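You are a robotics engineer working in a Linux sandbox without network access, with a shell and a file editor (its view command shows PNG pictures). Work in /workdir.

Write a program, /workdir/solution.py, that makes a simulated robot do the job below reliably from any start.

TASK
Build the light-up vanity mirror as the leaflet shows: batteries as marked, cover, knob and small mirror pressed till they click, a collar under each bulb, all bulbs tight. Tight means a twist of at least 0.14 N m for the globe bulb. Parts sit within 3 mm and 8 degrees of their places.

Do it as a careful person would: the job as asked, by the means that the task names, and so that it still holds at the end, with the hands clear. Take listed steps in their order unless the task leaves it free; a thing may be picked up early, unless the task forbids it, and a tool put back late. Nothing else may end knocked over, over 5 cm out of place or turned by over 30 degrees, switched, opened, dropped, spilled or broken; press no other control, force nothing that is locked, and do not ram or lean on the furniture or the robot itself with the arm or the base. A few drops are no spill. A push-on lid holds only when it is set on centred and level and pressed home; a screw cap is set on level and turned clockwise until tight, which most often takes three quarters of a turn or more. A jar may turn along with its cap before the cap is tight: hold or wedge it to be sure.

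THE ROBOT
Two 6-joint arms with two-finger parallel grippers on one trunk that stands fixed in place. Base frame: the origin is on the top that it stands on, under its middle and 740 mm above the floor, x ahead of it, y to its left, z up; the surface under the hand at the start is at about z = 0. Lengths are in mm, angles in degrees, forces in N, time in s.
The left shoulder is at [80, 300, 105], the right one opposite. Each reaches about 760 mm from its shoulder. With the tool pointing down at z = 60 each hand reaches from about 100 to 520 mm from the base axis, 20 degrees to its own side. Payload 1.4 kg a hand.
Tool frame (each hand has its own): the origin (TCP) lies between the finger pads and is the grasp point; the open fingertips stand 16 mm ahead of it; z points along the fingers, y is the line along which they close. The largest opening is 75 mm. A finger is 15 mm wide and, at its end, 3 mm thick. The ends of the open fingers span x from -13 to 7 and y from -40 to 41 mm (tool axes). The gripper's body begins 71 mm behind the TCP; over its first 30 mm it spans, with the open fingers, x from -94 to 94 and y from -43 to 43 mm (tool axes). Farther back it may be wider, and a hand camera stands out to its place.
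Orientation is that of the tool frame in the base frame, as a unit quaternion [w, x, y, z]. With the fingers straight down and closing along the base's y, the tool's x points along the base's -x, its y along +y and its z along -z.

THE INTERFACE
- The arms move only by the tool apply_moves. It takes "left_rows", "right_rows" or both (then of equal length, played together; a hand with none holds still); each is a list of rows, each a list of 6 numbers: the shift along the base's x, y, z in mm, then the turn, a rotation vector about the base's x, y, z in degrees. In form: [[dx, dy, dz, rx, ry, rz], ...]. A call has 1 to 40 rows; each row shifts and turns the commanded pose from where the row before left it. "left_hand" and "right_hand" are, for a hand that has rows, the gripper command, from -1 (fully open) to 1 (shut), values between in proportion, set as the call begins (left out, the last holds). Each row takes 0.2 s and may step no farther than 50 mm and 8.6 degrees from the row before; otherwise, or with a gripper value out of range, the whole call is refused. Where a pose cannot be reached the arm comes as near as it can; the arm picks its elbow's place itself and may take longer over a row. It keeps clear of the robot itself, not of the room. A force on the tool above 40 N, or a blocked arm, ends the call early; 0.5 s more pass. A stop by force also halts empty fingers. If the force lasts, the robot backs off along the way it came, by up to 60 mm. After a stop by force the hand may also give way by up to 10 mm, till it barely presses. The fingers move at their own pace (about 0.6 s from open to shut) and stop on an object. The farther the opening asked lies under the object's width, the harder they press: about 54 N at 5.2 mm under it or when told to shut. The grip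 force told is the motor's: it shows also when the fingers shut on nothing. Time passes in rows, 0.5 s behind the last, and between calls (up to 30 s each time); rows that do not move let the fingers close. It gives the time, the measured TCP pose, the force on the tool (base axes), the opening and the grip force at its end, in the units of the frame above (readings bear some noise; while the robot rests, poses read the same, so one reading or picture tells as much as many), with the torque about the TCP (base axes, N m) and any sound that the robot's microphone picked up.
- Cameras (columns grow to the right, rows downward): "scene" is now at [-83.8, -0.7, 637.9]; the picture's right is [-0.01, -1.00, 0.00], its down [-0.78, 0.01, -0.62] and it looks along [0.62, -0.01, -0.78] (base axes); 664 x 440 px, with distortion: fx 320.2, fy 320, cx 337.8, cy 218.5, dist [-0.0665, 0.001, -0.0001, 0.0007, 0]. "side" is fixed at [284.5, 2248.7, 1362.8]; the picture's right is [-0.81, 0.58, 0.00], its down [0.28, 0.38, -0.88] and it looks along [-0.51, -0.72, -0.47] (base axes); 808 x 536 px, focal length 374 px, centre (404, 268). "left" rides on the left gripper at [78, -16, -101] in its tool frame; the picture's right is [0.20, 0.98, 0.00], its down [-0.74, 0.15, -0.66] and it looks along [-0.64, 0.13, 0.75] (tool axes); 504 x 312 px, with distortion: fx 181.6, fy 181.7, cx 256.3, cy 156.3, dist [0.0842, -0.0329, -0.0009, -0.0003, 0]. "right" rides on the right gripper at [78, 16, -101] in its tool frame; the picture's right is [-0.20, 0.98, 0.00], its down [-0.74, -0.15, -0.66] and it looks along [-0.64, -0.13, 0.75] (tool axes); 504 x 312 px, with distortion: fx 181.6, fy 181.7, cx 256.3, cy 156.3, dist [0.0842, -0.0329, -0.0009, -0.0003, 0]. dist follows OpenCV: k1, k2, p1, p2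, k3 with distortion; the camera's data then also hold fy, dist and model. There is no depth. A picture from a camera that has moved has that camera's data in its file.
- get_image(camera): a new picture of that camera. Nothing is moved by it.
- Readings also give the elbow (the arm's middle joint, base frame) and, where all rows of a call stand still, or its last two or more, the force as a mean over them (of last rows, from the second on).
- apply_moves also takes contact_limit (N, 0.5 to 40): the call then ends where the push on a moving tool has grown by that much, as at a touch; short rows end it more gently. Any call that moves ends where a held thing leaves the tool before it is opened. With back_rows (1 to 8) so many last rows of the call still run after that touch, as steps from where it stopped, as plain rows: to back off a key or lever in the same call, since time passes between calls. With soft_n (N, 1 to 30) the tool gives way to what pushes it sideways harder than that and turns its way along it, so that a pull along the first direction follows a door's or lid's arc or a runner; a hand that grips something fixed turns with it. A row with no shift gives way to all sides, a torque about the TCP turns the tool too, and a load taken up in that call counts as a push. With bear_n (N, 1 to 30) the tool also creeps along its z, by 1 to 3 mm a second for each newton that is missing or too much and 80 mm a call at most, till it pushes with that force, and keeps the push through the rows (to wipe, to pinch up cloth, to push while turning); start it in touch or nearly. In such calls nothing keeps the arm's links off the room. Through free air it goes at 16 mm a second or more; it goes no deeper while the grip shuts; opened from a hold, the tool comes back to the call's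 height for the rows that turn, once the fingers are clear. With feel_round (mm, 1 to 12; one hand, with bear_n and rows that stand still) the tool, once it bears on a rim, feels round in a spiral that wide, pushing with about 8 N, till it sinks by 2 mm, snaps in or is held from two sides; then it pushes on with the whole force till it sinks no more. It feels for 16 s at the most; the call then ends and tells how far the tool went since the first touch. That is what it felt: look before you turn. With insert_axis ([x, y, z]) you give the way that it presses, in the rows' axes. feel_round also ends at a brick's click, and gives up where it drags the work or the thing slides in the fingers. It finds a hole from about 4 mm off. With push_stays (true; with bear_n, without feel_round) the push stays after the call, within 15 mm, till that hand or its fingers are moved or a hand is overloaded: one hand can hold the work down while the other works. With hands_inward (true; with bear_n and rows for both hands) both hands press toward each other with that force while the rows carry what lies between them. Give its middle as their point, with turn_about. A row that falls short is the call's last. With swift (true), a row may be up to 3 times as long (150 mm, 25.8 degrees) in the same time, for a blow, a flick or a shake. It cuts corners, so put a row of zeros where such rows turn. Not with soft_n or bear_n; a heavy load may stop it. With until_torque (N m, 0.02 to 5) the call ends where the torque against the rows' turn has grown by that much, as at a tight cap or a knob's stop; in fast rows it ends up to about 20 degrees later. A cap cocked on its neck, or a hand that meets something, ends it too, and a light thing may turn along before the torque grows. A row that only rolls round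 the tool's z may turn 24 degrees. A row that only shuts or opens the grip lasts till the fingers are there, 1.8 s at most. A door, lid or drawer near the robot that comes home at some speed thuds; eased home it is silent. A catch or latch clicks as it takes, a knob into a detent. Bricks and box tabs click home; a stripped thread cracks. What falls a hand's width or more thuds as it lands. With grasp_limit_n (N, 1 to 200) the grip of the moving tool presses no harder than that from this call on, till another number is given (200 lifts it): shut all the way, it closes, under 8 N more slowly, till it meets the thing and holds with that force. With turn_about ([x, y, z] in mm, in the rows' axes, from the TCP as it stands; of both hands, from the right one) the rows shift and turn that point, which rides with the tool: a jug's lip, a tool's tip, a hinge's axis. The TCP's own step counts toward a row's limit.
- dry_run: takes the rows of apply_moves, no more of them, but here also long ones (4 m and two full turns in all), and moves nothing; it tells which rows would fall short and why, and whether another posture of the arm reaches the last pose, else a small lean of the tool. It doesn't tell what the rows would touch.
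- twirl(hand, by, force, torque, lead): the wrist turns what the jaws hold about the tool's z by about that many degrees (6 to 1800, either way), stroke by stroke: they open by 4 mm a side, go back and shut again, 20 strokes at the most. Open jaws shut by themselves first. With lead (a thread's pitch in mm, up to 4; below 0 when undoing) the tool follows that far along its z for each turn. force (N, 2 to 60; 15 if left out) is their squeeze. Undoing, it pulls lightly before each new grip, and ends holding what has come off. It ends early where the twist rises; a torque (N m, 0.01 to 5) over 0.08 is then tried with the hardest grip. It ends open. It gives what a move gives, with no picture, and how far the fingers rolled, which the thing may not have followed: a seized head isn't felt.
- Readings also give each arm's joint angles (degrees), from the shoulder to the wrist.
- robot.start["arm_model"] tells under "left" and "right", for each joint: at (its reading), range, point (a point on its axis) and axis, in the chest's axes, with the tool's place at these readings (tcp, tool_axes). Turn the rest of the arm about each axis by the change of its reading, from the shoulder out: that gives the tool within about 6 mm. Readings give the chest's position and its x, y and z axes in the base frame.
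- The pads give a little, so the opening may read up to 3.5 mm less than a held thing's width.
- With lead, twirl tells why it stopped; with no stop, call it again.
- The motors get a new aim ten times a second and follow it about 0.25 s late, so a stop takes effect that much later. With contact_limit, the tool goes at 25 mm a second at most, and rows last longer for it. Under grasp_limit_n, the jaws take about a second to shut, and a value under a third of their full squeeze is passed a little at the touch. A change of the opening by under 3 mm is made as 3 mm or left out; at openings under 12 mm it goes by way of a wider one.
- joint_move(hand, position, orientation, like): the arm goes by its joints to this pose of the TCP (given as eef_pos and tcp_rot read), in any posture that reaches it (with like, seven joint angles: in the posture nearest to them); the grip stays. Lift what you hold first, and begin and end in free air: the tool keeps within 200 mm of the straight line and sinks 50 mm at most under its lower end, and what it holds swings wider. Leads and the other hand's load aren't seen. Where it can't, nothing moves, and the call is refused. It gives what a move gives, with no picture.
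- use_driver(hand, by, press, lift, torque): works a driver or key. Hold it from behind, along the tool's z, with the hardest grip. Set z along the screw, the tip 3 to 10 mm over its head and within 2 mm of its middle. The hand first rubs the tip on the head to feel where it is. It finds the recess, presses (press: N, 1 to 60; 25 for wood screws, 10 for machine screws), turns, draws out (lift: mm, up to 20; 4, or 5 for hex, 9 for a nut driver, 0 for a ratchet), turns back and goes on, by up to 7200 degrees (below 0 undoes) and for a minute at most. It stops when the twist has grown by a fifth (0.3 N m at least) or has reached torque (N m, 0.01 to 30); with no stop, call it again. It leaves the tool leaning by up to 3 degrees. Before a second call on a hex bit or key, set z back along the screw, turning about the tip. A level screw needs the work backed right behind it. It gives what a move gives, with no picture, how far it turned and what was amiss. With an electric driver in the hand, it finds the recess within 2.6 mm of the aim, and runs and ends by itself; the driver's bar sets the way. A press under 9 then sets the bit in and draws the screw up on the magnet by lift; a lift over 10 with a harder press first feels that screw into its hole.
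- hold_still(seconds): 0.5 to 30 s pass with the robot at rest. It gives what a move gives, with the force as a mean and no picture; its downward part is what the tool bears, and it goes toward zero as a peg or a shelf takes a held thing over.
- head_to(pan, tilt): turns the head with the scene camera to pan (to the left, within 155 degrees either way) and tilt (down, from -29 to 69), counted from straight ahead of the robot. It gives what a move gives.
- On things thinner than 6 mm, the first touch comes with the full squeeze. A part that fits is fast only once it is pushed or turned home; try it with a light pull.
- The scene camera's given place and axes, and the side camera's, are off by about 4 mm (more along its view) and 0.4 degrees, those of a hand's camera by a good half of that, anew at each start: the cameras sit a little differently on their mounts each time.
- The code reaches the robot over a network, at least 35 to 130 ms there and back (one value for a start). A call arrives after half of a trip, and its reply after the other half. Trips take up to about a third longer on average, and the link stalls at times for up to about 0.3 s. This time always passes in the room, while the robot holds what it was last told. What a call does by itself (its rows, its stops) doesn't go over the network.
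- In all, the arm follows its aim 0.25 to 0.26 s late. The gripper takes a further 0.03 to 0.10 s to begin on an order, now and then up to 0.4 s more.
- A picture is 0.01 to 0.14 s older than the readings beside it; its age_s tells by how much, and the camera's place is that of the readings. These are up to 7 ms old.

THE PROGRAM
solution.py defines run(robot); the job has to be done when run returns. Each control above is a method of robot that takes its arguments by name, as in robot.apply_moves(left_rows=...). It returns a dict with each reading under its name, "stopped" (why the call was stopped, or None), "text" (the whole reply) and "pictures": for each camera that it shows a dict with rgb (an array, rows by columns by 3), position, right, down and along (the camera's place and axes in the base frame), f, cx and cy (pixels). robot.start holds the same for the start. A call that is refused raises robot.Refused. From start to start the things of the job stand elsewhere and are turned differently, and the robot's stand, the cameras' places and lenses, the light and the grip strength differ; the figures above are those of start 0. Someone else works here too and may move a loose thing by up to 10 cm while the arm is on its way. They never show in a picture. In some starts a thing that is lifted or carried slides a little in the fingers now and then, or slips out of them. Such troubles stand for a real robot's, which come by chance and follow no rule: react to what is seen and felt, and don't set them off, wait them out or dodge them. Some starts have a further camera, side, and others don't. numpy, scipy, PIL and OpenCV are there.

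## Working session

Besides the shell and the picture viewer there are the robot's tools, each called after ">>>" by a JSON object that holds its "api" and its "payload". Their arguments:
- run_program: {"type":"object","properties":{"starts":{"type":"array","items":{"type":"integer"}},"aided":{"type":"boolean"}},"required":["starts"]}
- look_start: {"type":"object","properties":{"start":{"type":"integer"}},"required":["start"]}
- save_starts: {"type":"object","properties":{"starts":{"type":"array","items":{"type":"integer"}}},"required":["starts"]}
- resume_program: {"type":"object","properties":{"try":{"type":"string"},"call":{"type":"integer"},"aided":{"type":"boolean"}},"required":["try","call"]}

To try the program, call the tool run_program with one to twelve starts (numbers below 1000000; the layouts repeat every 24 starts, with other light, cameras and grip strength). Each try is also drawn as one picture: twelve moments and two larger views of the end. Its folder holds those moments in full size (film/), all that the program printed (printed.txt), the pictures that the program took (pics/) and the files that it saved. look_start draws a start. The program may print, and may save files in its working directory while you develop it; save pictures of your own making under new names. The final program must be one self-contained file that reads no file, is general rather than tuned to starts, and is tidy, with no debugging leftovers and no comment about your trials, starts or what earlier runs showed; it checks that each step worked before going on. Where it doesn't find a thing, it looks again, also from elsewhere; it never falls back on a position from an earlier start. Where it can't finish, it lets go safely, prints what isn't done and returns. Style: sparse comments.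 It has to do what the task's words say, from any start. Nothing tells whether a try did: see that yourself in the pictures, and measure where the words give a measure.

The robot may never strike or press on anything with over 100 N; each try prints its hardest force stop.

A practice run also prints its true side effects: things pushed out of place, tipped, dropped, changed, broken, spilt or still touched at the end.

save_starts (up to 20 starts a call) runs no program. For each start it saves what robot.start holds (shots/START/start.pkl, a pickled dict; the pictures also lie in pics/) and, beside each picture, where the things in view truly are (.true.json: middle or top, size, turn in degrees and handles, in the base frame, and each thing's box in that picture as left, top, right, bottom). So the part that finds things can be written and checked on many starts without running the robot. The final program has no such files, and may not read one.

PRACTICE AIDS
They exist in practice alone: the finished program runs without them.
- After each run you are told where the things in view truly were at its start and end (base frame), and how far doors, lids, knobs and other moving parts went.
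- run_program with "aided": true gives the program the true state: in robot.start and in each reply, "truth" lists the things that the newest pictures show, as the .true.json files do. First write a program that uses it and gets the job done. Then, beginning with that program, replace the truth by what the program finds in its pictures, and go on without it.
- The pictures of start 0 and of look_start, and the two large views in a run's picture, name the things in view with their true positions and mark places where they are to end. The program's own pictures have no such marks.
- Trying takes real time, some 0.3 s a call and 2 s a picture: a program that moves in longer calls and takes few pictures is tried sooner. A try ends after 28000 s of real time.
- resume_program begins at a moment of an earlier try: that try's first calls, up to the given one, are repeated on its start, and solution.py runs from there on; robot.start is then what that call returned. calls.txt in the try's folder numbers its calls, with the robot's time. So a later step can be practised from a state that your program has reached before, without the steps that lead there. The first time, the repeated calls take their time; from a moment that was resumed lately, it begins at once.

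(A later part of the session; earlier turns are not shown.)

```bash
cd /workdir; cat src/c_room.py src/e_parts.py
```

```text
# ------------------------------------------------------- shapes and clearance

class Solid:
    """A box, or with two sizes an upright cylinder, rounded outward by pad."""

    def __init__(self, T, half, pad=0, floor=False, profile=None):
        self.T, self.half, self.pad, self.floor = T, np.array(half, float), pad, floor
        self.reach, self.profile = norm(self.half) + pad, profile

    def distance(self, points):
        p = (points - self.T[:3, 3]) @ self.T[:3, :3]
        if len(self.half) == 2:
            p = np.stack([np.hypot(p[..., 0], p[..., 1]), p[..., 2]], -1)
        q = abs(p) - self.half
        return norm(np.maximum(q, 0), axis=-1) + np.minimum(q.max(-1), 0) - self.pad

    def outline(self, eye):
        """Points, tangents and outward normals of the silhouette seen from eye."""
        e = (eye - self.T[:3, 3]) @ self.T[:3, :3]
        if not self.half.any():
            out, k = circle(36) @ along(e, e)[:3, :3].T, self.pad / norm(e)
            rows = [(self.pad * (k * unit(e) + np.sqrt(1 - k * k) * out), np.cross(out, unit(e)), out)]
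        elif len(self.half) == 2:
            rows, out = [], circle(int(self.half[0] + 14))
            corners = np.vstack([self.profile[0] * [0, 1], self.profile, self.profile[-1] * [0, 1]])
            normals = unit(np.diff(corners, axis=0)[:, ::-1] * [1, -1])
            for (r, z), (r2, z2), n, m in zip(corners[1:], corners[2:], normals, normals[1:]):
                sight = np.c_[out @ e - r, np.full(len(out), e[2] - z)]
                o = out[(sight @ n > 0) != (sight @ m > 0)]
                rows.append((r * o + z * Z, np.cross(o, Z), unit((n + m)[0] * o + (n + m)[1] * Z)))
                lean = m[0] * r - m[1] * (e[2] - z)
                for s in (1, -1) if abs(lean) < m[0] * norm(e[:2]) else ():
                    o = turn(Z, heading(e) + s * np.degrees(np.arccos(lean / m[0] / norm(e[:2]))))[:3, 0]
                    run, count = (r2 - r) * o + (z2 - z) * Z, int(abs(z2 - z) / 3) + 1
                    p = r * o + z * Z + np.outer((np.arange(count) + .5) / count, run)
                    rows.append((p, 0 * p + unit(run), 0 * p + m[0] * o + m[1] * Z))
        else:
            rows = []
            for (i, j, k), s, t in itertools.product(((0, 1, 2), (1, 2, 0), (2, 0, 1)), (1, -1), (1, -1)):
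                if (s * e[j] > self.half[j]) != (t * e[k] > self.half[k]):
                    out, run = s * np.eye(3)[j] + t * np.eye(3)[k], np.eye(3)[i]
                    p = out * self.half + np.linspace(-run, run, int(self.half[i] / 4) + 4) * (self.half[i] - 2)
                    n = unit(np.cross(run, e - out * self.half))
                    n *= np.sign(n @ out)
                    rows.append((p + self.pad * n, 0 * p + run, 0 * p + n))
        p, tangents, outward = map(np.vstack, zip(*rows))
        return apply(self.T, p), tangents @ self.T[:3, :3].T, outward @ self.T[:3, :3].T


def lathed(*profile, T=np.eye(4)):
    """A round solid from its radii and heights, bottom first."""
    profile = np.array(profile, float)
    middle = (profile[0, 1] + profile[-1, 1]) / 2
    return Solid(T @ pose(middle * Z), (profile[:, 0].max(), profile[-1, 1] - middle), profile=profile - [0, middle])


def beads(a, b, radius, count):
    return np.c_[np.linspace(a, b, count), np.full(count, radius)]


def finger_balls():
    rows = []
    for z, thick, count in ((14, 2, 3), (9, 2.6, 4), (2, 3.6, 5), (-7, 5.5, 6), (-17, 9, 6),
                            (-29, 14, 5), (-43, 20, 4), (-58, 24, 5)):
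        r, back = max(2, thick / 2), np.interp(z, [-55, -40, 16], [-94, -58, -3])
        rows.append(beads((7 - r, thick / 2, z), (back + r, thick / 2, z), r, count))
    return np.vstack(rows)


FINGER = finger_balls()
PALM = np.vstack([beads((-78, y, -80), (-8, y, -80), 17, 3) for y in (-26, 0, 26)]
                 + [beads((-44, 0, -115), (-44, 0, -165), 32, 2)])


def hand_balls(arm, opening):
    side = FINGER + [0, opening / 2, 0, 0]
    lens = arm.given_mount[:3, 3] - 20 * arm.given_mount[:3, 2]
    return np.vstack([side, side * [1, -1, 1, 1], PALM, np.r_[lens, 19]])


def carried(T, balls):
    centres = apply(T, balls[:, :3])
    return np.concatenate([centres, np.broadcast_to(balls[:, 3:], centres.shape[:-1] + (1,))], -1)


LINK_BALLS = [(1, beads((0, 0, 150), (0, 0, 264), 44, 3)), (2, beads((30, 0, 55), (245, 0, 60), 40, 5)),
              (3, beads((20, 0, 0), (74, 0, 65), 40, 2))]


def body_balls(arm, a, hand):
    F = arm.base() @ links(a)
    return np.concatenate([carried(F[..., i, :, :], b) for i, b in LINK_BALLS + [(6, hand)]], -2)


def clearance(balls, solids, table=True):
    """The least distance, for each set of balls, from the table and the solids."""
    centres, radii = balls[..., :3], balls[..., 3]
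    least = np.minimum(centres[..., 2] - radii, 45) if table else np.full(radii.shape, 45.)
    for solid in solids:
        near = ((centres - solid.T[:3, 3]) ** 2).sum(-1) < (solid.reach + radii + least) ** 2
        least[near] = np.minimum(least[near], solid.distance(centres[near]) - radii[near])
    return least.min(-1)


# ------------------------------------------------- the kit, in the frame's axes

BOARD_TOP, RACK_TOP, FRAME_TOP, SOCKET_TOP = 8, 29, 30, 50
SOCKETS = [(x, y) for x in (97, 26, -45) for y in (138, -138)]
RACK_HOLES = [(x, y) for x in (-95, -10, 75) for y in (240, -240)]
BAYS = [(-100, y) for y in (-28, 32, 92)]
PEG, SHAFT, HOLDER = (-22, -62), (-100, -115), (-100, 32)
THREAD, TIGHT = 1080, .14


def frame_solids(frame):
    return ([Solid(frame @ pose((0, 0, 19)), (131, 170, 11), floor=True),
             Solid(frame @ pose((26.4, 0, 30)), (94, 108, 2.3), floor=True),
             Solid(frame @ pose((*PEG, 36)), (5, 6)), Solid(frame @ pose((*SHAFT, 35)), (3, 5))]
            + [Solid(frame @ pose((-100, y, 35)), (10.5, 12, 6)) for y in (-58, 2, 62, 122)]
            + [Solid(frame @ pose((*xy, 40)), (12, 10)) for xy in SOCKETS])


def board_solids(board):
    leaflet = board @ pose((248, 0, 140)) @ turn(Y, 36.1)
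    return ([Solid(board @ pose((105, 0, 4)), (250, 440, 4), floor=True),
             Solid(leaflet @ pose((60, 0, 0)), (61, 211, 165)),
             Solid(board @ pose((880, 0, 0)), (500, 2000, 2000))]
            + [Solid(board @ pose((-10, y, 18.5)), (111, 18, 10.5)) for y in (240, -240)])


def support(board, frame, points):
    """The height of what a thing at these points would rest on."""
    b, f = abs(apply(inv(board @ pose((105, 0, 0))), points)), abs(apply(inv(frame), points))
    height = np.where((b[..., 0] < 250) & (b[..., 1] < 440), BOARD_TOP, 0.)
    return np.where((f[..., 0] < 131) & (f[..., 1] < 170), FRAME_TOP, height)


# ------------------------------------------------------------------- parts

DOWN = pose(R=np.diag([-1, 1, -1]))


Grasp = collections.namedtuple('Grasp', 'T cost width spread')


def combinations(*ranges):
    return np.array(list(itertools.product(*ranges)), float).T


def ring_of(radius, ball, count):
    return np.c_[radius * circle(count), np.full(count, ball)]


def spots(xs, ys, z):
    return combinations(xs, ys, [z]).T


class Part:
    """T is the pose in the room, or in the tool while held; place is the pose on the frame once fitted.

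    seat, lodge and rim are the heights of its middle when home, set in loosely, and first touching.
    """
    turns = np.arange(0, 360, 15)
    tilts = np.array([0, 10, -10, 20, -20, 30, -30, 38, -38, 45, -45])
    grip, count, rings, yaws = 45, 1, (), (0,)
    clicks, slack, tips, twins = True, (1, 1), 2.8, turn(Z, range(0, 360, 2))

    def __init__(self, T):
        self.T, self.holder, self.place, self.score, self.failures = T, None, None, 1, 0

    def solids(self, T=None):
        T = self.T if T is None else T
        return [Solid(T @ s.T, s.half, s.pad, profile=s.profile) for s in self.shape]

    def outline(self, T, eye):
        solids, rows = self.solids(T), []
        for solid in solids:
            p, tangents, outward = solid.outline(eye)
            ray = p + unit(eye - p) * np.arange(-12, 46, 4)[:, None, None]
            clear = np.all([(s.distance(ray) > -.5).all(0) for s in solids if s is not solid] + [p[:, 0] < np.inf], 0)
            rows.append((p[clear], tangents[clear], outward[clear]))
        out, axis = circle(24) @ solids[0].T[:3, :3].T, solids[0].T[:3, 2]
        for radius, height in self.rings:
            p = T[:3, 3] + radius * out + height * axis
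            ray = p + unit(eye - p) * np.arange(3, 40, 4)[:, None, None]
            clear = np.all([(s.distance(ray) > .6).all(0) for s in solids], 0)
            rows.append((p[clear], np.cross(out, axis)[clear], unit(out + axis * np.sign(height))[clear]))
        return tuple(map(np.vstack, zip(*rows)))

    def spheres(self, tool):
        return carried(tool @ self.T if self.holder else self.T, self.balls)

    def overlaps(self, other):
        return clearance(self.spheres(None), other.solids(), False) < -5

    def alike(self):
        """The turns that leave the part looking the same."""
        return turn(Z, self.turns)

    def rests(self):
        """The ways to lie on a level spot."""
        return pose(self.half * Z) @ turn(Z, [yaw for yaw in self.yaws if yaw % 30 == 0])

    def pinches(self, width, spins, places=(0,), leans=(0,), extra=0):
        spin, tilt, place, lean = combinations(spins, self.tilts, places, leans)
        height = self.tips - self.half + 6 * np.cos(np.radians(tilt)) + 5 * abs(np.sin(np.radians(tilt)))
        G = (pose(np.outer(place, X)) @ turn(X, lean) @ turn(Z, spin) @ pose(np.outer(height, Z))
             @ turn(Y, tilt) @ DOWN @ pose((-2, 0, -10)))
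        cost = extra + .012 * tilt ** 2 + .03 * lean ** 2 + .4 * abs(place)
        return [Grasp(G, cost, width, min(75, width + 20)), Grasp(G, cost + 7, width, width + 11)]

    def grasps(self, final):
        """Families of tool poses in the part's axes; some do only for moving it elsewhere."""
        return self.pinches(self.width, self.turns)


class Battery(Part):
    """Lies along x, with the plus end ahead."""
    name, width, half, seat, lodge, rim = 'battery', 14, 7, 37, 41, 49
    count, yaws, slack, tips, twins = 3, range(0, 360, 15), (.8, 2), 5, turn(X, range(-40, 41, 2))
    shape, rings = [lathed((7, -24.6), (7, 23.8), T=turn(Y, 90))], [(7, -24.6), (7, 11), (7, 23.8)]
    balls = beads((-19, 0, 0), (19, 0, 0), 7, 6)
    marks = [('blue', .7, spots((-21, -13, -3, 7.5), (-1, 1), 6)), ('gold', .3, spots((14.5, 21), (-1, 1), 6)),
             ('blue', -.5, spots((-18, -6, 6, 20), (-13, 13), 0)), ('blue', -.3, spots((-29, 14.5), (0,), 6))]

    def alike(self):
        return turn(X, [0, 10, -10, 20, -20, 30, -30])

    def grasps(self, final):
        across = self.pinches(self.width, (0, 180), leans=(0, 10, -10, 20, -20))
        return across if final else across + self.pinches(49.5, (90, 270), extra=10)


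class Cover(Part):
    name, width, half, seat, lodge, rim = 'cover', 30, 10, 40, 43, 53
    turns, slack, tips, twins = np.array([0, 180]), (.8, 1.4), 6, turn(Z, [0, 180])
    yaws, shape = range(0, 180, 5), [Solid(pose(), (97.3, 13.8, 9), 1)]
    balls = np.vstack([beads((-89, y, 0), (89, y, 0), 10, 14) for y in (5, -5)])
    marks = [('pink', 1, spots(np.linspace(-92, 92, 9), (-8, 8), 8)),
             ('pink', -.8, spots(np.linspace(-80, 80, 5), (-29, 29), 2)), ('pink', -.2, spots((-110, 110), (0,), 2))]

    def grasps(self, final):
        return self.pinches(self.width, self.turns, (0, 15, -15, 35, -35, 60, -60, 85, -85))


class Knob(Part):
    name, width, half, seat, lodge, rim = 'knob', 26, 8, 39, 41, 48
    shape, balls = [lathed((12.4, -8), (12.4, 8))], ring_of(5, 8, 6)
    marks = [('gold', 1, np.vstack([8 * circle(8), 3 * circle(3)]) + 4 * Z), ('gold', -.9, 22 * circle(12))]


class Mirror(Part):
    name, width, half, seat, lodge, rim = 'small mirror', 56, 7, 40, 42, 49
    shape, balls, rings = [lathed((28, -7), (28, 5.8), (24.5, 7))], ring_of(21, 7, 14), [(24.5, 7)]
    marks = [('pink', 1.3, 26.8 * circle(20) + 5 * Z), ('pink', -1, 15 * circle(8) + 7 * Z),
             ('pink', -.7, 38 * circle(12))]


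class Collar(Part):
    name, width, half, seat, lodge, rim = 'collar', 44, 9, 39, 39, 59
    count, clicks, balls = 6, False, ring_of(13, 9, 10)
    shape, rings = [lathed((20.8, -9), (21.8, -4), (21.8, 2), (18.7, 9))], [(11.4, 9), (18.7, 9)]
    marks = [('gold', 1, 17.5 * circle(14) + 7 * Z), ('gold', -.6, 32 * circle(12))]


class Bulb(Part):
    """The origin is the globe's middle, and the thread points down its z."""
    name, width, half, seat, lodge, rim = 'bulb', 40, 20, 78, 85, 96
    count, clicks = 6, False
    shape = [Solid(pose(), (0, 0, 0), 20), lathed((13.2, -27.5), (13.2, -14)), lathed((6.9, -43), (6.9, -27.5))]
    balls = np.array([[0, 0, 0, 20], [0, 0, -20, 12], [0, 0, -33, 7], [0, 0, -39, 7.]])
    marks = [('white', 1, np.vstack([9 * circle(6), [(0, 0, 9), (0, 0, -9), (0, 0, -22)]]))]

    def grasps(self, final):
        def family(tilts, skews, station, depth, cost, width, spread):
            spin, tilt, skew = combinations(self.turns, tilts, skews)
            G = (pose(-station * Z) @ turn(Z, spin) @ turn(Y, tilt) @ DOWN @ turn(Z, skew)
                 @ pose((depth / 6 - 2.5, 0, depth - 16)))
            return Grasp(G, cost + .1 * abs(skew) + final * np.clip(.7 * (tilt + 25), 0, 30), width, spread)

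        if final:
            tilts = range(-60, 61, 5)
            return [family(tilts, [0], 0, 12, 0, 40, 60), family(tilts, [0], 0, 7, 7, 40, 50)]
        tilts = [sign * t for t in (0, 30, 47, 60, 74, 88, 102, 116, 130) for sign in (1, -1)]
        return [family(tilts, [0], 0, 12, 0, 40, 60), family(tilts[4:12], (0, 25, -25), 0, 5.5, 7, 40, 49),
                family(tilts[4:12], [0], 36, 4, 12, 13.8, 24)]

    def rests(self):
        return pose(self.half * Z) @ turn(Z, np.arange(0, 360, 30)) @ turn(Y, 73.5)
```

```bash
cd /workdir; cat src/d_sight.py src/e_pfind.py
```

```text
# ---------------------------------------------------------------- pictures

def sample(image, uv):
    flat = np.nan_to_num(uv, nan=-9).reshape(-1, 2).astype(np.float32)
    count = len(flat)
    grid = np.resize(flat, (count // 512 + 1, 512, 2))
    values = cv2.remap(image, grid, None, cv2.INTER_LINEAR)
    return values.reshape(-1, *image.shape[2:])[:count].reshape(uv.shape[:-1] + image.shape[2:])


class View:
    """A picture of a hand camera with its pose, and what blocks its sight."""

    def __init__(self, arm, rgb, T):
        self.arm, self.T, self.local, self.quality = arm, T, None, (0, 0, 0)
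        self.state, self.opening = arm.state(), arm.opening
        self.rgb = cv2.GaussianBlur(rgb.astype(np.float32), (0, 0), .6)
        self.depth = np.zeros(rgb.shape[:2], np.float32)
        self.depth[2:-2, 2:-2] = 5000
        self.maps = {}

    def project(self, points, T=None):
        T = self.T if T is None else T
        return self.image_of((points - T[:3, 3]) @ T[:3, :3])

    def image_of(self, p):
        fx, fy, cx, cy, (k1, k2, p1, p2, _) = self.arm.lens
        z = np.maximum(p[..., 2], 1e-3)
        x, y = p[..., 0] / z, p[..., 1] / z
        r = x * x + y * y
        g = np.where(r < 2.7, 1 + k1 * r + k2 * r * r, 9)
        uv = np.stack([fx * (x * g + 2 * p1 * x * y + p2 * (r + 2 * x * x)) + cx,
                       fy * (y * g + p1 * (r + 2 * y * y) + 2 * p2 * x * y) + cy], -1)
        return np.clip(uv, -999, 1999)

    def block(self, groups):
        """Hide what lies behind each group of balls."""
        around = circle(10)
        for balls in groups:
            p = (balls[:, :3] - self.T[:3, 3]) @ self.T[:3, :3]
            seen = (p[:, 2] > balls[:, 3]) & (p[:, 2] > .45 * norm(p, axis=1))
            if not seen.any():
                continue
            p, radii = p[seen], balls[seen, 3]
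            u = unit(np.cross(p, [.01, 1, 0]))
            rim = around[:, :1, None] * u + around[:, 1:2, None] * unit(np.cross(p, u))
            rim = p + rim * radii[:, None] * 1.1
            rim[..., 2] = np.maximum(rim[..., 2], norm(rim[..., :2], axis=-1) / 1.64)
            mask = np.zeros(self.depth.shape, np.uint8)
            hull = cv2.convexHull(self.image_of(rim).reshape(-1, 2).round().astype(np.int32))
            cv2.fillConvexPoly(mask, hull, 1)
            self.depth[mask > 0] = np.minimum(self.depth[mask > 0], norm(p, axis=1).min())

    def shows(self, points, uv=None):
        uv = self.project(points) if uv is None else uv
        column = np.clip(uv[..., 0] + .5, 0, self.depth.shape[1] - 1).astype(int)
        row = np.clip(uv[..., 1] + .5, 0, self.depth.shape[0] - 1).astype(int)
        return self.depth[row, column] > norm(points - self.T[:3, 3], axis=-1)

    def map(self, name):
        if name not in self.maps:
            self.maps[name] = COLOURS[name](*np.moveaxis(self.rgb / self.arm.white + .04, 2, 0)).astype(np.float32)
        return self.maps[name]

    def edges(self, points, tangents, outward, colour, kind, reach):
        """Search across each point for a rise (1), a fall (-1), either (0) or a line (2)."""
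        uv = self.project(points)
        t = self.project(points + .5 * tangents) - uv
        n = unit(t[:, ::-1] * [-1, 1])
        n *= np.sign(((self.project(points + .5 * outward) - uv) * n).sum(1))[:, None]
        steps = np.arange(-reach - 2, reach + 2.01, .5)
        line = uv[:, None] + steps[:, None] * n[:, None]
        values = sample(self.map(colour), line)
        rise = values[:, 5:-3] - values[:, 3:-5]
        if kind == 2:
            left, right = values[:, :-8], values[:, 8:]
            strength = values[:, 4:-4] - np.maximum(left, right) / 2 - (left + right) / 4
        else:
            strength = kind * rise if kind else norm(rise, axis=-1)
        steps = steps[4:-4]
        strength = strength * self.shows(points[:, None], line[:, 4:-4])
        inner = strength[:, 1:-1]
        crest = inner * (inner >= strength[:, :-2]) * (inner >= strength[:, 2:])
        best = (crest * np.exp(-.5 * (steps[1:-1] / reach) ** 2)).argmax(1) + 1
        a, b, c = (strength[np.arange(len(uv)), best + k] for k in (-1, 0, 1))
        found = uv + (steps[best] + (a - c) / 4 / np.minimum(a - 2 * b + c, -1e-6))[:, None] * n
        shown = self.shows(points, uv + 1.5 * n) & self.shows(points, uv - 1.5 * n)
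        return found, n, np.where(shown & (b >= a) & (b >= c), b, 0), shown


def exposure(g):
    return np.percentile(g[::4, ::4], 90)


COLOURS = {
    'light': lambda r, g, b: (r + g + b) / 3 / exposure(g),
    'tones': lambda r, g, b: np.dstack([(r + g + b) / 3, 2 * (r - g), 1.5 * (g - b)]) / exposure(g),
    'warm': lambda r, g, b: np.log(np.sqrt(r * g) / b),
    'gold': lambda r, g, b: np.clip(np.log(g / b) / .35 - .3, 0, 1),
    'pink': lambda r, g, b: np.clip((np.log(r / g) - .9 * np.log(g / b)) / .11 - .4, 0, 1),
    'red': lambda r, g, b: np.clip(np.log(r / g) / .6, 0, 1),
    'blue': lambda r, g, b: np.clip(np.log(b / r) / .4 - .3, 0, 1),
    'white': lambda r, g, b: (np.clip(g / exposure(g) / .2 - 2.2, 0, 1)
                              * np.clip(2 - np.hypot(np.log(r / g), np.log(g / b)) / .12, 0, 1)),
    'slope': lambda r, g, b: np.dstack(np.gradient(cv2.GaussianBlur((r + g + b) / 3 / exposure(g), (0, 0), .7))[::-1]),
}


def hand_groups(arm, opening):
    """The hand as a few convex pieces, a little enlarged."""
    z = FINGER[:, 2]
    groups = [PALM[:9] + [0, 0, 0, 4]]
    for flip in (1, -1):
        side = (FINGER + [0, opening / 2, 0, 2]) * [1, flip, 1, 1]
        groups += [side[z > -10], side[z < -5]]
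    return groups


def finger_edges(opening):
    z, back = np.linspace(14, -22, 19), np.linspace(13, -22, 12)
    lines = [(np.c_[7 + 0 * z, np.interp(z, [-22, -10, 0, 8, 14], [11.2, 6.7, 5, 3.6, 2.4]), z], (.3, 1, 0)),
             (np.c_[np.interp(back, [-22, 0, 13], [-32.7, -17.8, -6.7]), 0 * back, back], -Y),
             (np.linspace((5, 0, 15.5), (-1, 0, 15.5), 5), -Y)]
    rows = [((p + opening / 2 * Y) * flip, unit(np.gradient(p, axis=0)) * flip, 0 * p + np.multiply(out, flip))
            for p, out in lines for flip in ([1, 1, 1], [1, -1, 1])]
    return map(np.vstack, zip(*rows))


def solve_pose(residuals, count, information, mean, scale, rounds=4):
    """Robust Gauss-Newton with a Gaussian prior; gives the values and what the data told."""
    x = np.zeros(count)
    for _ in range(rounds):
        r = residuals(x)
        J = np.array([residuals(x + .01 * e) - r for e in np.eye(count)]).T / .01
        weight = 1 / (1 + (r / scale) ** 2) / (.15 + scale ** 2)
        told = J.T @ (weight[:, None] * J)
        x = x + np.linalg.solve(told + information, information @ (mean - x) - J.T @ (weight * r))
    return x, told, residuals(x)


# --------------------------------------------------- the frame as a landmark

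def frame_lines():
    def run(a, b, outward, count):
        return np.linspace(a, b, count), np.tile(outward, (count, 1))

    holes = [(np.add((*xy, SOCKET_TOP), 7.05 * circle(14)), circle(14)) for xy in SOCKETS]
    floor = [run((x + s * 6.8, y - 8, 31), (x + s * 6.8, y + 12, 31), s * X, 4)
             for x, y in BAYS for s in (1, -1)]
    rim = ([run((x, -100, 32.3), (x, 100, 32.3), X, 24) for x in (-66.3, 119.1)]
           + [run((-60, y, 32.3), (115, y, 32.3), Y, 22) for y in (-106.4, 106.4)])
    sides = ([run((130 * s, -160, 29.3), (130 * s, 160, 29.3), s * X, 24) for s in (1, -1)]
             + [run((-120, 169 * s, 29.3), (120, 169 * s, 29.3), s * Y, 20) for s in (1, -1)])
    return [(*map(np.vstack, zip(*lines)), colour, kind, least) for lines, colour, kind, least in
            ((holes + floor, 'light', 1, .06), (rim, 'warm', 2, .03), (sides, 'light', -1, .05))]


def frame_probes():
    dark = [(*xy, 50) for xy in SOCKETS] * 3 + [(-100, y, 31) for y in range(-60, 130, 10)]
    white = ([(x, y, 30) for x in (-75, -9, 62, 122) for y in (-160, -138, -118, 118, 138, 160)]
             + [(x, y, 30) for x in (-122, -79) for y in range(-160, 161, 20)]
             + [p for xy in SOCKETS for p in np.add((*xy, 50), 10 * circle(4))])
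    grey = [(x, y, 15) for x in range(-120, 121, 30) for y in (-184, 184)]
    return np.array(dark + white + grey, float), np.repeat([-1.5, 1, -.5], [len(dark), len(white), len(grey)])


FRAME_LINES, (PROBES, PROBE_TONES) = frame_lines(), frame_probes()


def probe_scores(view, p, blur):
    """How well the frame's dark and light spots, given in camera axes, match the picture."""
    uv = view.image_of(p)
    seen = view.shows(view.T[:3, 3] + norm(p, axis=-1)[..., None] * Z, uv)
    tones = sample(np.log(cv2.GaussianBlur(view.map('light'), (0, 0), blur) + .1), uv)
    count = seen.sum(-1, keepdims=True) + 1e-6
    a, b = ((v - (v * seen).sum(-1, keepdims=True) / count) * seen for v in (tones, PROBE_TONES))
    match = (a * b).sum(-1) / np.sqrt((a * a + .01 * seen).sum(-1) * (b * b).sum(-1) + 1e-9)
    return match * np.minimum(1, count[:, 0] / 70) ** .5


def fit_frame(view, frame, guess, spread, reaches):
    """Move the view's camera, within the given covariance, onto the frame's edges."""
    information = np.linalg.inv(spread)
    for reach in reaches:
        data, shown_count = [], 0
        for points, outward, colour, kind, least in FRAME_LINES:
            points, outward = apply(frame, points), outward @ frame[:3, :3].T
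            found, n, strength, shown = view.edges(points, np.cross(outward, Z), outward, colour, kind, reach)
            if kind == -1:
                shown &= ((view.T[:3, 3] - points) * outward).sum(1) < -10
            good = shown & (strength > least)
            data.append((points[good], found[good], n[good]))
            shown_count += shown.sum()
        points, found, n = map(np.vstack, zip(*data))
        residuals = lambda x: ((view.project(points, moved(view.T, x)) - found) * n).sum(1)
        x, told, r = solve_pose(residuals, 6, information, gap(guess, view.T), reach / 7, 3)
        view.T = moved(view.T, x)
    return told, (abs(r) < .5).sum(), shown_count


KINDS = (Battery, Cover, Mirror, Collar, Knob, Bulb)


# ------------------------------------------------------------ finding parts

def sharpness(view, centres):
    sight = view.T[:3, 3] - centres
    return np.minimum(2, (300 / norm(sight, axis=-1)) ** 2) * np.clip(unit(sight)[..., 2], .05, 1)


def pooled(views, centres, measure):
    """The mean over the views of a score, each weighted by how well it shows the spot."""
    total, weights = np.zeros(len(centres)), np.full(len(centres), .06)
    for view in views:
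        weight = sharpness(view, centres)
        uv = view.project(centres)
        some = (weight > .12) & (uv > -30).all(1) & (uv < np.add(view.depth.shape[::-1], 30)).all(1)
        if some.any():
            score, share = measure(view, some)
            weight = weight[some] * np.clip(2 * share - .7, 0, 1)
            total[some] += weight * score
            weights[some] += weight
    return total / weights


def colour_scores(marks, T, views):
    def measure(view, some):
        score, share = 0, 1
        for colour, weight, points in marks:
            p = apply(T[some], points)
            uv = view.project(p)
            seen = view.shows(p, uv)
            score = score + weight * (sample(view.map(colour), uv) * seen).sum(1) / (seen.sum(1) + 1e-6)
            share = np.minimum(share, seen.mean(1) + .2 * (weight < 0))
        return score, share
    return pooled(views, T[:, :3, 3], measure)


def slope_scores(view, p, outward):
    """How well the picture's slopes run across the outlines p."""
    uv = view.project(p)
    n = unit(view.project(p + outward) - uv)
    g, seen = sample(view.map('slope'), uv), view.shows(p, uv)
    across = (abs((g * n).sum(-1)) - abs(g[..., 0] * n[..., 1] - g[..., 1] * n[..., 0])) / (norm(g, axis=-1) + .015)
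    return (across * seen).sum(-1) / (seen.sum(-1) + 1e-6), seen.mean(-1)


def globe_scores(centres, views):
    def measure(view, some):
        sight = unit(centres[some] - view.T[:3, 3])[:, None]
        u = unit(np.cross(sight, [1, .1, 0]))
        out = circle(18)[:, :1] * u + circle(18)[:, 1:2] * np.cross(sight, u)
        return slope_scores(view, centres[some, None] + 20 * out, out)
    return pooled(views, centres, measure)


def peaks(scores, centres, apart, count, least):
    scores, found = scores.copy(), []
    while len(found) < count and len(scores) and scores.max() > least:
        found.append(scores.argmax())
        scores[norm(centres - centres[found[-1]], axis=1) < apart] = -9
    return found


def neck_pose(centre, views, floor):
    """The likeliest way for a bulb's neck to point from a globe at centre."""
    drops = [d for d in (-3, 16, 30, 43, 65) if abs(centre[2] - floor - max(20, 7 + 46 * np.sin(np.radians(d)))) < 11]
    ways = [(yaw, 90 - drop) for yaw in range(0, 360, 10) for drop in drops or [16]]
    if centre[2] - floor > 40:
        ways.append((0, 0))
    T = np.array([pose(centre) @ turn(Z, yaw) @ turn(Y, tilt) for yaw, tilt in ways])
    stations = np.array([(-19, 12), (-23, 12), (-27, 12), (-33, 6.8), (-37, 6.8), (-41, 6.8)])

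    def measure(view, some):
        axis, sight = T[some, :3, 2], unit(centre - view.T[:3, 3])
        side = unit(np.cross(axis, sight))[:, None]
        out = np.concatenate([side * s + 0 * stations[:, :1] for s in (1, -1)], 1)
        p = centre + np.tile(axis[:, None] * stations[:, :1], (1, 2, 1)) + out * np.tile(stations[:, 1:], (2, 1))
        open_air = norm(np.cross(p - centre, sight), axis=-1) > 22
        each, seen = slope_scores(view, p[..., None, :], out[..., None, :])
        return (each * open_air + .25 * ~open_air).mean(1), seen.mean(1)

    score = (pooled(views, T[:, :3, 3], measure)
             + .4 * colour_scores([('white', 1, spots((-6, 0, 6), (-6, 6), -24))], T, views))
    return T[score.argmax()]


def fit_part(part, T, views, mean, spread, reaches):
    """Fit the outline to the views; gives the pose and the share of the outline that is found."""
    information = np.diag([10.] * 7)
    information[:6, :6] = np.linalg.inv(spread if np.ndim(spread) == 2 else np.diag(spread) ** 2)
    for reach in reaches:
        data = []
        for view in views:
            p, tangents, outward = part.outline(T, view.T[:3, 3])
            found, n, strength, shown = view.edges(p, tangents, outward, 'tones', 0, reach)
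            good = strength > .022
            data.append((view, apply(inv(T), p[good]), found[good], n[good], shown.sum()))

        def residuals(x):
            S = moved(T, x[:6])
            return np.concatenate([((v.project(apply(S, p)) - found) * n).sum(1) + x[6] for v, p, found, n, _ in data])

        x, told, r = solve_pose(residuals, 7, information, np.r_[gap(mean, T), 0], reach / 4, 2)
        T = moved(T, x[:6])
    return T, (abs(r) < .7).sum() / (sum(d[4] for d in data) + 8)


def promising(part, T, view, shifts, spins):
    """Those shifts and turns of T whose outlines follow the picture's slopes best."""
    starts = []
    for spin in spins:
        S = moved(T, np.r_[0, 0, 0, spin])
        p, _, outward = part.outline(S, view.T[:3, 3])
        score, seen = slope_scores(view, p + shifts[:, None], outward)
        score = score * (seen > .2) + .3 * colour_scores(part.marks, pose(shifts) @ S, [view]) - .002 * norm(spin)
        starts += [(score[i], pose(shifts[i]) @ S) for i in peaks(score, shifts, 2.5, 3, 0)]
    return [S for _, S in sorted(starts, key=lambda start: -start[0])[:14]]


def best_views(part, T, views, count):
    rim = apply(T, part.balls[:, :3])
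    worth = [sharpness(v, T[:3, 3]) * v.shows(np.vstack([rim + 9 * d for d in (X, -X, Y, -Y)])).mean() ** 2 for v in views]
    return [views[i] for i in np.argsort(worth)[::-1][:count] if worth[i] > .08]
```

```bash
cd /workdir; cat src/f_bench.py src/f_find.py
```

```text
# ------------------------------------- the bench: what is where, and getting about

class Bench:
    """Tracks the frame and the arms' errors in one Kalman filter, and plans free moves."""

    def __init__(self, robot):
        self.robot, self.random = robot, np.random.default_rng(0)
        n = len(ERROR_MEAN)
        self.x = np.r_[ERROR_MEAN, ERROR_MEAN, 0, 0, 0]
        self.P = np.diag(np.r_[ERROR_SD, ERROR_SD, 0, 0, 0] ** 2)
        self.slots = {'left': np.arange(n), 'right': np.arange(n, 2 * n)}
        self.arms = [Arm(robot, 'left', self.x[:n]), Arm(robot, 'right', self.x[n:2 * n])]
        self.board, self.surveyed, self.parts, self.seats, self.suspects = None, False, [], [], []

    def frame(self, x=None):
        x = self.x[-3:] if x is None else x
        return pose((x[0], x[1], 0)) @ turn(Z, x[2])

    def doubt(self, shift, spin):
        self.P[-3:, -3:] += np.diag([shift, shift, spin]) ** 2

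    def other(self, arm):
        return self.arms[arm is self.arms[0]]

    def arm_solids(self, arm, a):
        return [Solid(pose(ball[:3]), (0, 0, 0), ball[3]) for ball in body_balls(arm, a, np.array([[-10, 0, -80, 115.]]))]

    def solids(self, arm, without=()):
        solids = [Solid(pose((-10, 0, 300)), (60, 300))]
        for a in self.arms:
            solids += [Solid(a.base() @ pose((5, 0, 70)), (52, 70)), Solid(a.base(), (38, 102, 18))]
        if arm:
            solids += self.arm_solids(self.other(arm), self.other(arm).angles())
        if self.board is None:
            return solids + [Solid(pose(), (900, 1500, 125)), Solid(pose((1000, 0, 0)), (490, 1500, 280))]
        solids += board_solids(self.board) + frame_solids(self.frame())
        if arm and not self.surveyed:
            solids.append(Solid(pose(), (900, 1500, 90)))
        return solids + [s for part in self.parts if part not in without and not part.holder
                         for s in part.solids()]

    def hand(self, arm, opening=None):
        balls = hand_balls(arm, arm.opening if opening is None else opening)
        return np.vstack([balls, carried(arm.held.T, arm.held.balls)]) if arm.held else balls

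    def room(self, arm, a, hand=None, solids=None):
        hand = self.hand(arm) if hand is None else hand
        return clearance(body_balls(arm, a, hand), self.solids(arm) if solids is None else solids)

    def route(self, arm, start, goal, hand):
        solids = self.solids(arm)
        ends = self.room(arm, np.array([start, goal]), hand, solids)
        up = lambda a, k: np.clip(a + k * np.array([0, -1, -.2, .2, 0, 0]), LOW + 4, HIGH - 4)
        folded = lambda a: np.r_[a[0], HOME[1:4], a[4:]]
        vias = [[]] + [via for k in (4, 9, 16, 26) for via in
                       ([up(start, k)], [up(goal, k)], [up(start, k), up(goal, k)],
                        [up((start + goal) / 2, k)], [up(start, k), folded(goal)],
                        [folded(start), up(goal, k)])]
        vias += [[up(start, 9), folded(start), folded(goal), up(goal, 9)]]
        vias += [[up(start, 5), np.clip((start + goal) / 2 + self.random.normal(0, 25, 6), LOW + 4, HIGH - 4),
                  up(goal, 5)] for _ in range(40)]
        corners = [np.array([start, *via, goal]) for via in vias]
        best = (-np.inf, None)
        for c in sorted(corners, key=lambda c: norm(np.diff(c, axis=0) * [1, 1, 1, .6, .5, .4], axis=1).sum()):
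            path = np.vstack([np.linspace(a, b, int(abs(b - a).max() / 2.5) + 2)[1:] for a, b in zip(c, c[1:])])
            way = np.cumsum(norm(np.diff(forward(np.vstack([start, path]))[:, :3, 3], axis=0), axis=1))
            need = np.minimum(26, np.minimum(ends[0] + .25 * way, ends[1] + .25 * (way[-1] - way)))
            spare = (self.room(arm, path, hand, solids) - need).min()
            if spare > -3:
                return path
            if spare > best[0]:
                best = (spare, path)
        if best[0] < -14:
            raise Trouble('no free way')
        return best[1]

    def travel(self, arm, goal, rest=1):
        arm.learn(arm.glide(self.route(arm, arm.angles(), goal, self.hand(arm)), rest=rest))

    def park(self, arm):
        if abs(arm.angles() - arm.home).max() > 4:
            self.travel(arm, arm.home, 0)

    def lookouts(self, arm, target, distance, tilt, count=2500):
        """Joint angles from which the camera sees the target above the fingertips."""
        draw = lambda a, b: self.random.uniform(a, b, count)
        T = (pose(target) @ turn(Z, draw(0, 360)) @ turn(Y, 180 - tilt * np.sqrt(draw(0, 1)))
             @ turn(Z, draw(0, 360)) @ pose(np.outer(draw(*distance), -Z))
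             @ turn(X, draw(-28, -14)) @ turn(Y, draw(-22, 22)))
        a = arm.solve(T @ inv(arm.mount()))
        keep = arm.margin(a) > 4
        return a[keep], T[keep]

    def best_lookout(self, arm, a, cost):
        a = a[np.argsort(cost + .1 * norm((a - arm.angles()) * [1, 1, 1, .6, .5, .4], axis=1))]
        for some in np.array_split(a, len(a) // 100 + 1):
            free = self.room(arm, some) > 28
            if free.any():
                return some[free][0]
        return None

    def face(self, arm, target, distance, tilt=60):
        self.park(self.other(arm))
        a, T = self.lookouts(arm, target, distance, tilt)
        a = self.best_lookout(arm, a, angle(T[:, :3, 3] - target, Z)) if len(a) else None
        if a is not None:
            self.travel(arm, a)
        return a is not None

    def blank(self, arm, rgb=None):
        view = View(arm, np.zeros((*arm.size, 3)) if rgb is None else rgb, arm.camera(arm.state(), arm.errors))
        view.block(carried(arm.tool(), group) for group in hand_groups(arm, arm.opening))
        return view

    def snap(self, arm):
        view = self.blank(arm, self.robot.get_image(camera=arm.name)['pictures'][arm.name]['rgb'])
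        for a in self.arms:
            balls = body_balls(a, a.angles(), np.array([[-20, 0, -75, 95.]]))
            view.block([balls[:3], balls[3:8]] + ([] if a is arm else [balls[8:]]))
        return view

    def look(self, arm):
        view = self.snap(arm)
        self.register(view)
        return view

    def register(self, view):
        """Correct the filter by the frame's edges, if the view shows enough of them."""
        arm, frame = view.arm, self.frame()
        slots = np.r_[self.slots[arm.name], np.arange(len(self.x) - 3, len(self.x))]
        self.P[slots[:6], slots[:6]] += .012 ** 2
        self.doubt(.05, .02)
        seen_as = lambda x: frame @ inv(self.frame(x[-3:])) @ arm.camera(view.state, x[:-3])
        view.T = guess = seen_as(self.x[slots])
        view.local = None
        H = np.zeros((6, len(self.x)))
        H[:, slots] = np.array([gap(seen_as(self.x[slots] + .01 * e), guess) for e in np.eye(len(slots))]).T / .01
        S = H @ self.P @ H.T + np.diag([.3] * 3 + [.07] * 3) ** 2
        probes = apply(frame, PROBES)
        shown = view.shows(probes)
        if shown.sum() < 25:
            return False
        depth = view.depth.copy()
        view.block(part.spheres(arm.tool()) for part in self.parts if part.holder in (None, arm))
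        steps = self.random.multivariate_normal(np.zeros(6), S, 12)
        blur = np.mean([norm(view.project(probes[shown], moved(guess, s)) - view.project(probes[shown]), axis=1)
                        for s in steps])
        if blur > 4:
            view.T = moved(guess, self.search(view, probes, S))
        told, good, total = fit_frame(view, frame, guess, S, (5, 3, 2, 2) if blur > 1.5 else (3, 2, 2))
        step, view.depth = gap(view.T, guess), depth
        view.quality = good, total, step @ np.linalg.solve(S, step)
        if good < max(20, .4 * total) or view.quality[2] > 45:
            view.T = guess
            return False
        gain = self.P @ H.T @ np.linalg.inv(S)
        self.x += gain @ step
        self.P -= gain @ (S - np.linalg.inv(np.linalg.inv(S) + told / 2)) @ gain.T
        self.P = (self.P + self.P.T) / 2
        view.local = inv(frame) @ view.T
        view.T = self.frame() @ view.local
        for part in self.parts:
            if part.place is not None:
                part.T = self.frame() @ part.place
        return True

    def search(self, view, probes, S):
        """A rough camera correction, by ever narrower random draws."""
        mean, spread = np.zeros(6), S * 1.5
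        for blur, count in ((3, 2500), (2, 1000), (1.5, 600), (1, 600)):
            steps = self.random.multivariate_normal(mean, spread, count)
            score = probe_scores(view, apply(inv(moved(view.T, steps)), probes), blur)
            top = steps[np.argsort(-score)[:14]]
            mean, spread = top[0], np.cov(top.T) * .6 + spread * .03
        return mean

    def find_frame(self, view):
        """Look for the frame anywhere on the table."""
        spots = np.array(list(itertools.product(range(150, 560, 12), range(-800, 800, 12), range(-30, 31, 10))))
        spots = spots[view.shows(spots * [1, 1, 0])]
        frames = pose(spots * [1, 1, 0]) @ turn(Z, spots[:, 2])
        score = np.concatenate([probe_scores(view, apply(inv(view.T) @ T, PROBES), 2.5)
                                for T in np.array_split(frames, len(frames) // 2000 + 1)]) if len(spots) else []
        x, P = self.x.copy(), self.P.copy()
        for _ in range(3):
            if not len(spots) or score.max() < .3:
                break
            best = spots[score.argmax()]
            self.x[-3:], self.P[-3:], self.P[:, -3:] = best, 0, 0
            self.doubt(25, 5)
            if self.register(view) and view.quality[0] > max(70, .55 * view.quality[1]):
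                return True
            self.x[:], self.P = x, P.copy()
            score[norm(spots[:, :2] - best[:2], axis=1) < 40] = 0
        return False

    def balance(self, view):
        points = apply(self.frame(), PROBES[PROBE_TONES > 0])
        colours = sample(view.rgb, view.project(points[view.shows(points)]))
        view.arm.white = np.percentile(colours, 65, axis=0).astype(np.float32)
        view.maps = {}

    def gauge(self, arm, rgb):
        """Place the camera on the hand by the outline of the open fingers."""
        slots, view = self.slots[arm.name][23:29], View(arm, rgb, arm.mount())
        points, tangents, outward = finger_edges(arm.opening)
        information, shift = np.diag(ERROR_SD[23:29] ** -2), np.zeros(6)
        for reach in (6, 4, 3, 2):
            found, n, strength, _ = view.edges(points, tangents, outward, 'light', 1, reach)
            residuals = lambda x: ((view.project(points, moved(view.T, x)) - found) * n).sum(1)[strength > .025]
            x, told, r = solve_pose(residuals, 6, information, -shift, reach / 5, 3)
            shift, view.T = shift + x, moved(view.T, x)
        if (abs(r) < .4).sum() > 35:
            self.x[slots] = shift
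            self.P[np.ix_(slots, slots)] = np.linalg.inv(information + told / 2)

    def calibrate(self):
        for arm in self.arms:
            self.gauge(arm, self.robot.start['pictures'][arm.name]['rgb'])
            arm.glide(np.linspace(arm.angles(), arm.angles() - [0, 12, 0, 0, 0, 0], 4)[1:])
            arm.glide(np.linspace(arm.angles(), arm.home, 20)[1:], **{f'{arm.name}_hand': .9})
        for y, x in ((150, 280), (450, 280), (-200, 280), (-500, 280), (0, 200), (300, 380), (650, 250),
                     (-300, 380), (100, 400), (-700, 250)):
            arm = self.arms[y < 0]
            if self.face(arm, np.array([x, y, 0.]), (380, 460), 45) and self.find_frame(view := self.snap(arm)):
                break
            self.park(arm)
        else:
            raise Trouble('the mirror frame is not to be seen')
        self.board, views = self.frame(), [view]
        for arm in (arm, self.other(arm)):
            self.park(self.other(arm))
            taken = np.zeros((0, 6))
            for k in range(9):
                middle = apply(self.frame(), [(-30, 0, 30)])[0]
                a, T = self.lookouts(arm, middle, (340, 520) if k < 2 else (220, 420), 58, 6000)
                novelty = norm((a[:, None] - taken) * [1, 1, 1, 1, 1, .6], axis=2).min(1, initial=90)
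                a = self.best_lookout(arm, a, .025 * angle(T[:, :3, 3] - middle, Z) ** 2 - novelty) if len(a) else None
                if a is None:
                    continue
                self.travel(arm, a)
                view = self.snap(arm)
                if self.register(view):
                    self.balance(view)
                    views.append(view)
                    self.board = self.frame()
                taken = np.vstack([taken, a])
                if sum(v.arm is arm for v in views) >= 6:
                    break
        return views

    def cells(self, on_frame=False):
        cells = apply(self.board, spots(range(-320, 281, 25), range(-525, 526, 25), 20))
        free = clearance(np.c_[cells + 40 * Z, 0 * cells[:, 0]][:, None], self.solids(None, self.parts)) > 0
        return cells[free & (cells[:, 0] > 0) & (on_frame | (frame_solids(self.frame())[0].distance(cells) > 0))]

    def survey(self, cells):
        """Pictures that show each of the cells from two or more places."""
        need, views = np.full(len(cells), 1.5), []

        def worth(T):
            sight = T[..., None, :3, 3] - cells
            far = norm(sight, axis=-1)
            hidden = np.any([board_solids(self.board)[1].distance(cells + k * sight) < 10 for k in (.15, .35, .6)], 0)
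            return np.minimum(1, (330 / far) ** 2 * (sight[..., 2] / far) ** 1.5) * ~hidden

        for arm in sorted(self.arms, key=lambda a: abs(a.angles() - a.home).max() < 4):
            own = cells[:, 1] * arm.foot[1, 3] > 0
            if not own.any():
                continue
            self.park(self.other(arm))
            targets = self.random.choice(cells[own], 70)
            a, T = map(np.concatenate, zip(*(self.lookouts(arm, t, (230, 380), 60, 150) for t in targets)))
            keep = self.random.permutation(len(a))[:500]
            keep = keep[self.room(arm, a[keep]) > 40]
            a, T = a[keep], T[keep]
            blank = self.blank(arm)
            p = apply(inv(T), cells)
            gives = worth(T) * blank.shows(apply(blank.T, p.reshape(-1, 3)).reshape(p.shape))
            gives *= gives > .15
            for _ in range(8):
                gain = np.minimum(gives, need)[:, own].sum(1)
                if not len(gain) or gain.max() < 9:
                    break
                best = (gain - .05 * norm(a - arm.angles(), axis=1)).argmax()
                self.travel(arm, a[best])
                views.append(self.look(arm))
                need = np.maximum(0, need - gives[best] * views[-1].shows(cells))
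                gives[norm(T[:, :3, 3] - T[best, :3, 3], axis=1) < 70] = 0
        self.surveyed = True
        return views

    def floor(self, points):
        return support(self.board, self.frame(), points)

    def settle(self, part, T, views, reaches):
        """Fit a resting part; it is taken to lie level unless it looks much more like being propped up."""
        floors = self.floor(apply(T, part.balls[:, :3]))
        mean = pose((*T[:2, 3], floors.mean() + part.half)) @ turn(Z, heading(T[:3, 0]))
        start, loose = T, mean
        if isinstance(part, Bulb):
            if norm(self.rack_places() - T[:3, 3], axis=1).min() < 13:
                return fit_part(part, pose(T[:3, 3]), views, pose((*T[:2, 3], 57)), (9, 9, 2, .2, .2, .2), reaches)
            tilt = np.degrees(np.arccos(np.clip((floors[0] - floors[-1] + 12.2) / 43, -1, 1)))
            loose, mean = T, pose((*T[:2, 3], floors[0] + part.half)) @ turn(Z, heading(T[:3, 2])) @ turn(Y, tilt)
            T = pose(T[:3, 3], mean[:3, :3])
        level = fit_part(part, T, views, mean, (9, 9, 1.8, 1.5, 1.5, 9), reaches)
        propped = fit_part(part, start, views, loose, (9, 9, 5, 12, 12, 9), (3, *reaches))
        return propped if propped[1] > level[1] + (.1 if np.ptp(floors) == 0 else 0) else level

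    def rack_places(self):
        return apply(self.board, [(*xy, 57) for xy in RACK_HOLES])

    def grounded(self, part):
        """The part's pose, lifted out of what it lies on."""
        floors = [s for s in self.solids(None, self.parts) if s.floor]
        return raised(part.T, max(0, -clearance(part.spheres(None), floors)))

    def candidates(self, kind, cells, views):
        rest = pose(cells + np.outer(self.floor(cells) + kind.half, Z))
        if kind is Bulb:
            holes = [p for p in self.rack_places() if norm(cells[:, :2] - p[:2], axis=1).min() < 15]
            p = np.vstack([rest[:, :3, 3], rest[:, :3, 3] + 13 * Z, *holes])
            p = p[colour_scores([('white', 1, 8 * circle(3))], pose(p), views) > .5]
            score = globe_scores(p, views)
            return [neck_pose(p[i], views, min(BOARD_TOP, self.floor(p[i]))) for i in peaks(score, p, 25, 12, .2)]
        if len(kind.yaws) > 1:
            middle = [(kind.marks[0][0], 1, np.array([(0, 0, kind.half / 2)]))]
            rest = rest[colour_scores(middle, rest, views) > .4]
            rest = rest[::1 + len(rest) // 1500]
            rest = (rest[:, None] @ turn(Z, kind.yaws)).reshape(-1, 4, 4)
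        else:
            colour, _, points = kind.marks[0]
            rest = rest[colour_scores([(colour, 1, points[::4])], rest, views) > .15]
        score = colour_scores(kind.marks, rest, views)
        return [rest[i] for i in peaks(score, rest[:, :3, 3], 14, 2 * kind.count + 3, .25)]

    def examine(self, part, views, reaches=(3, 2, 2)):
        """Refit a resting part, and score how surely it lies there."""
        part.T, share = self.settle(part, part.T, views, reaches)
        part.score = share * min(1, colour_scores(part.marks, part.T[None], views)[0] + .25)
        return part.score

    def loose(self):
        return [part for part in self.parts if part.place is None and not part.holder]

    def detect(self, cells, views, kinds=KINDS):
        """All loose parts that the views show near the cells, best first."""
        fine = (cells[:, None] * [1, 1, 0] + spots(*[np.arange(-10.5, 11, 4.2)] * 2, 0)).reshape(-1, 3)
        fixed = [s for s in self.solids(None, self.loose()) if not s.floor]
        found, kept = [], []
        for kind in kinds:
            for part in map(kind, self.candidates(kind, fine, views)):
                near = best_views(part, part.T, views, 4)
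                if near and self.examine(part, near) > .2 and all(
                        s.distance(part.T[:3, 3]) > part.half - 4 for s in fixed):
                    found.append(part)
        for part in sorted(found, key=lambda p: -p.score):
            if not any(map(part.overlaps, kept)):
                kept.append(part)
        return kept

    def scan(self, cells, views=()):
        """Look the cells over and renew what is known of the loose parts there."""
        views = [*views, *self.survey(cells)]
        for view in views:
            view.T = view.arm.camera(view.state, view.arm.errors) if view.local is None else self.frame() @ view.local
        found = self.detect(cells, views)
        for old in self.loose():
            same = [part for part in found if part.overlaps(old)]
            for part in same:
                part.failures = old.failures
            if same or norm(cells[:, :2] - old.T[:2, 3], axis=1).min() < 18:
                self.parts.remove(old)
        self.parts += found
```

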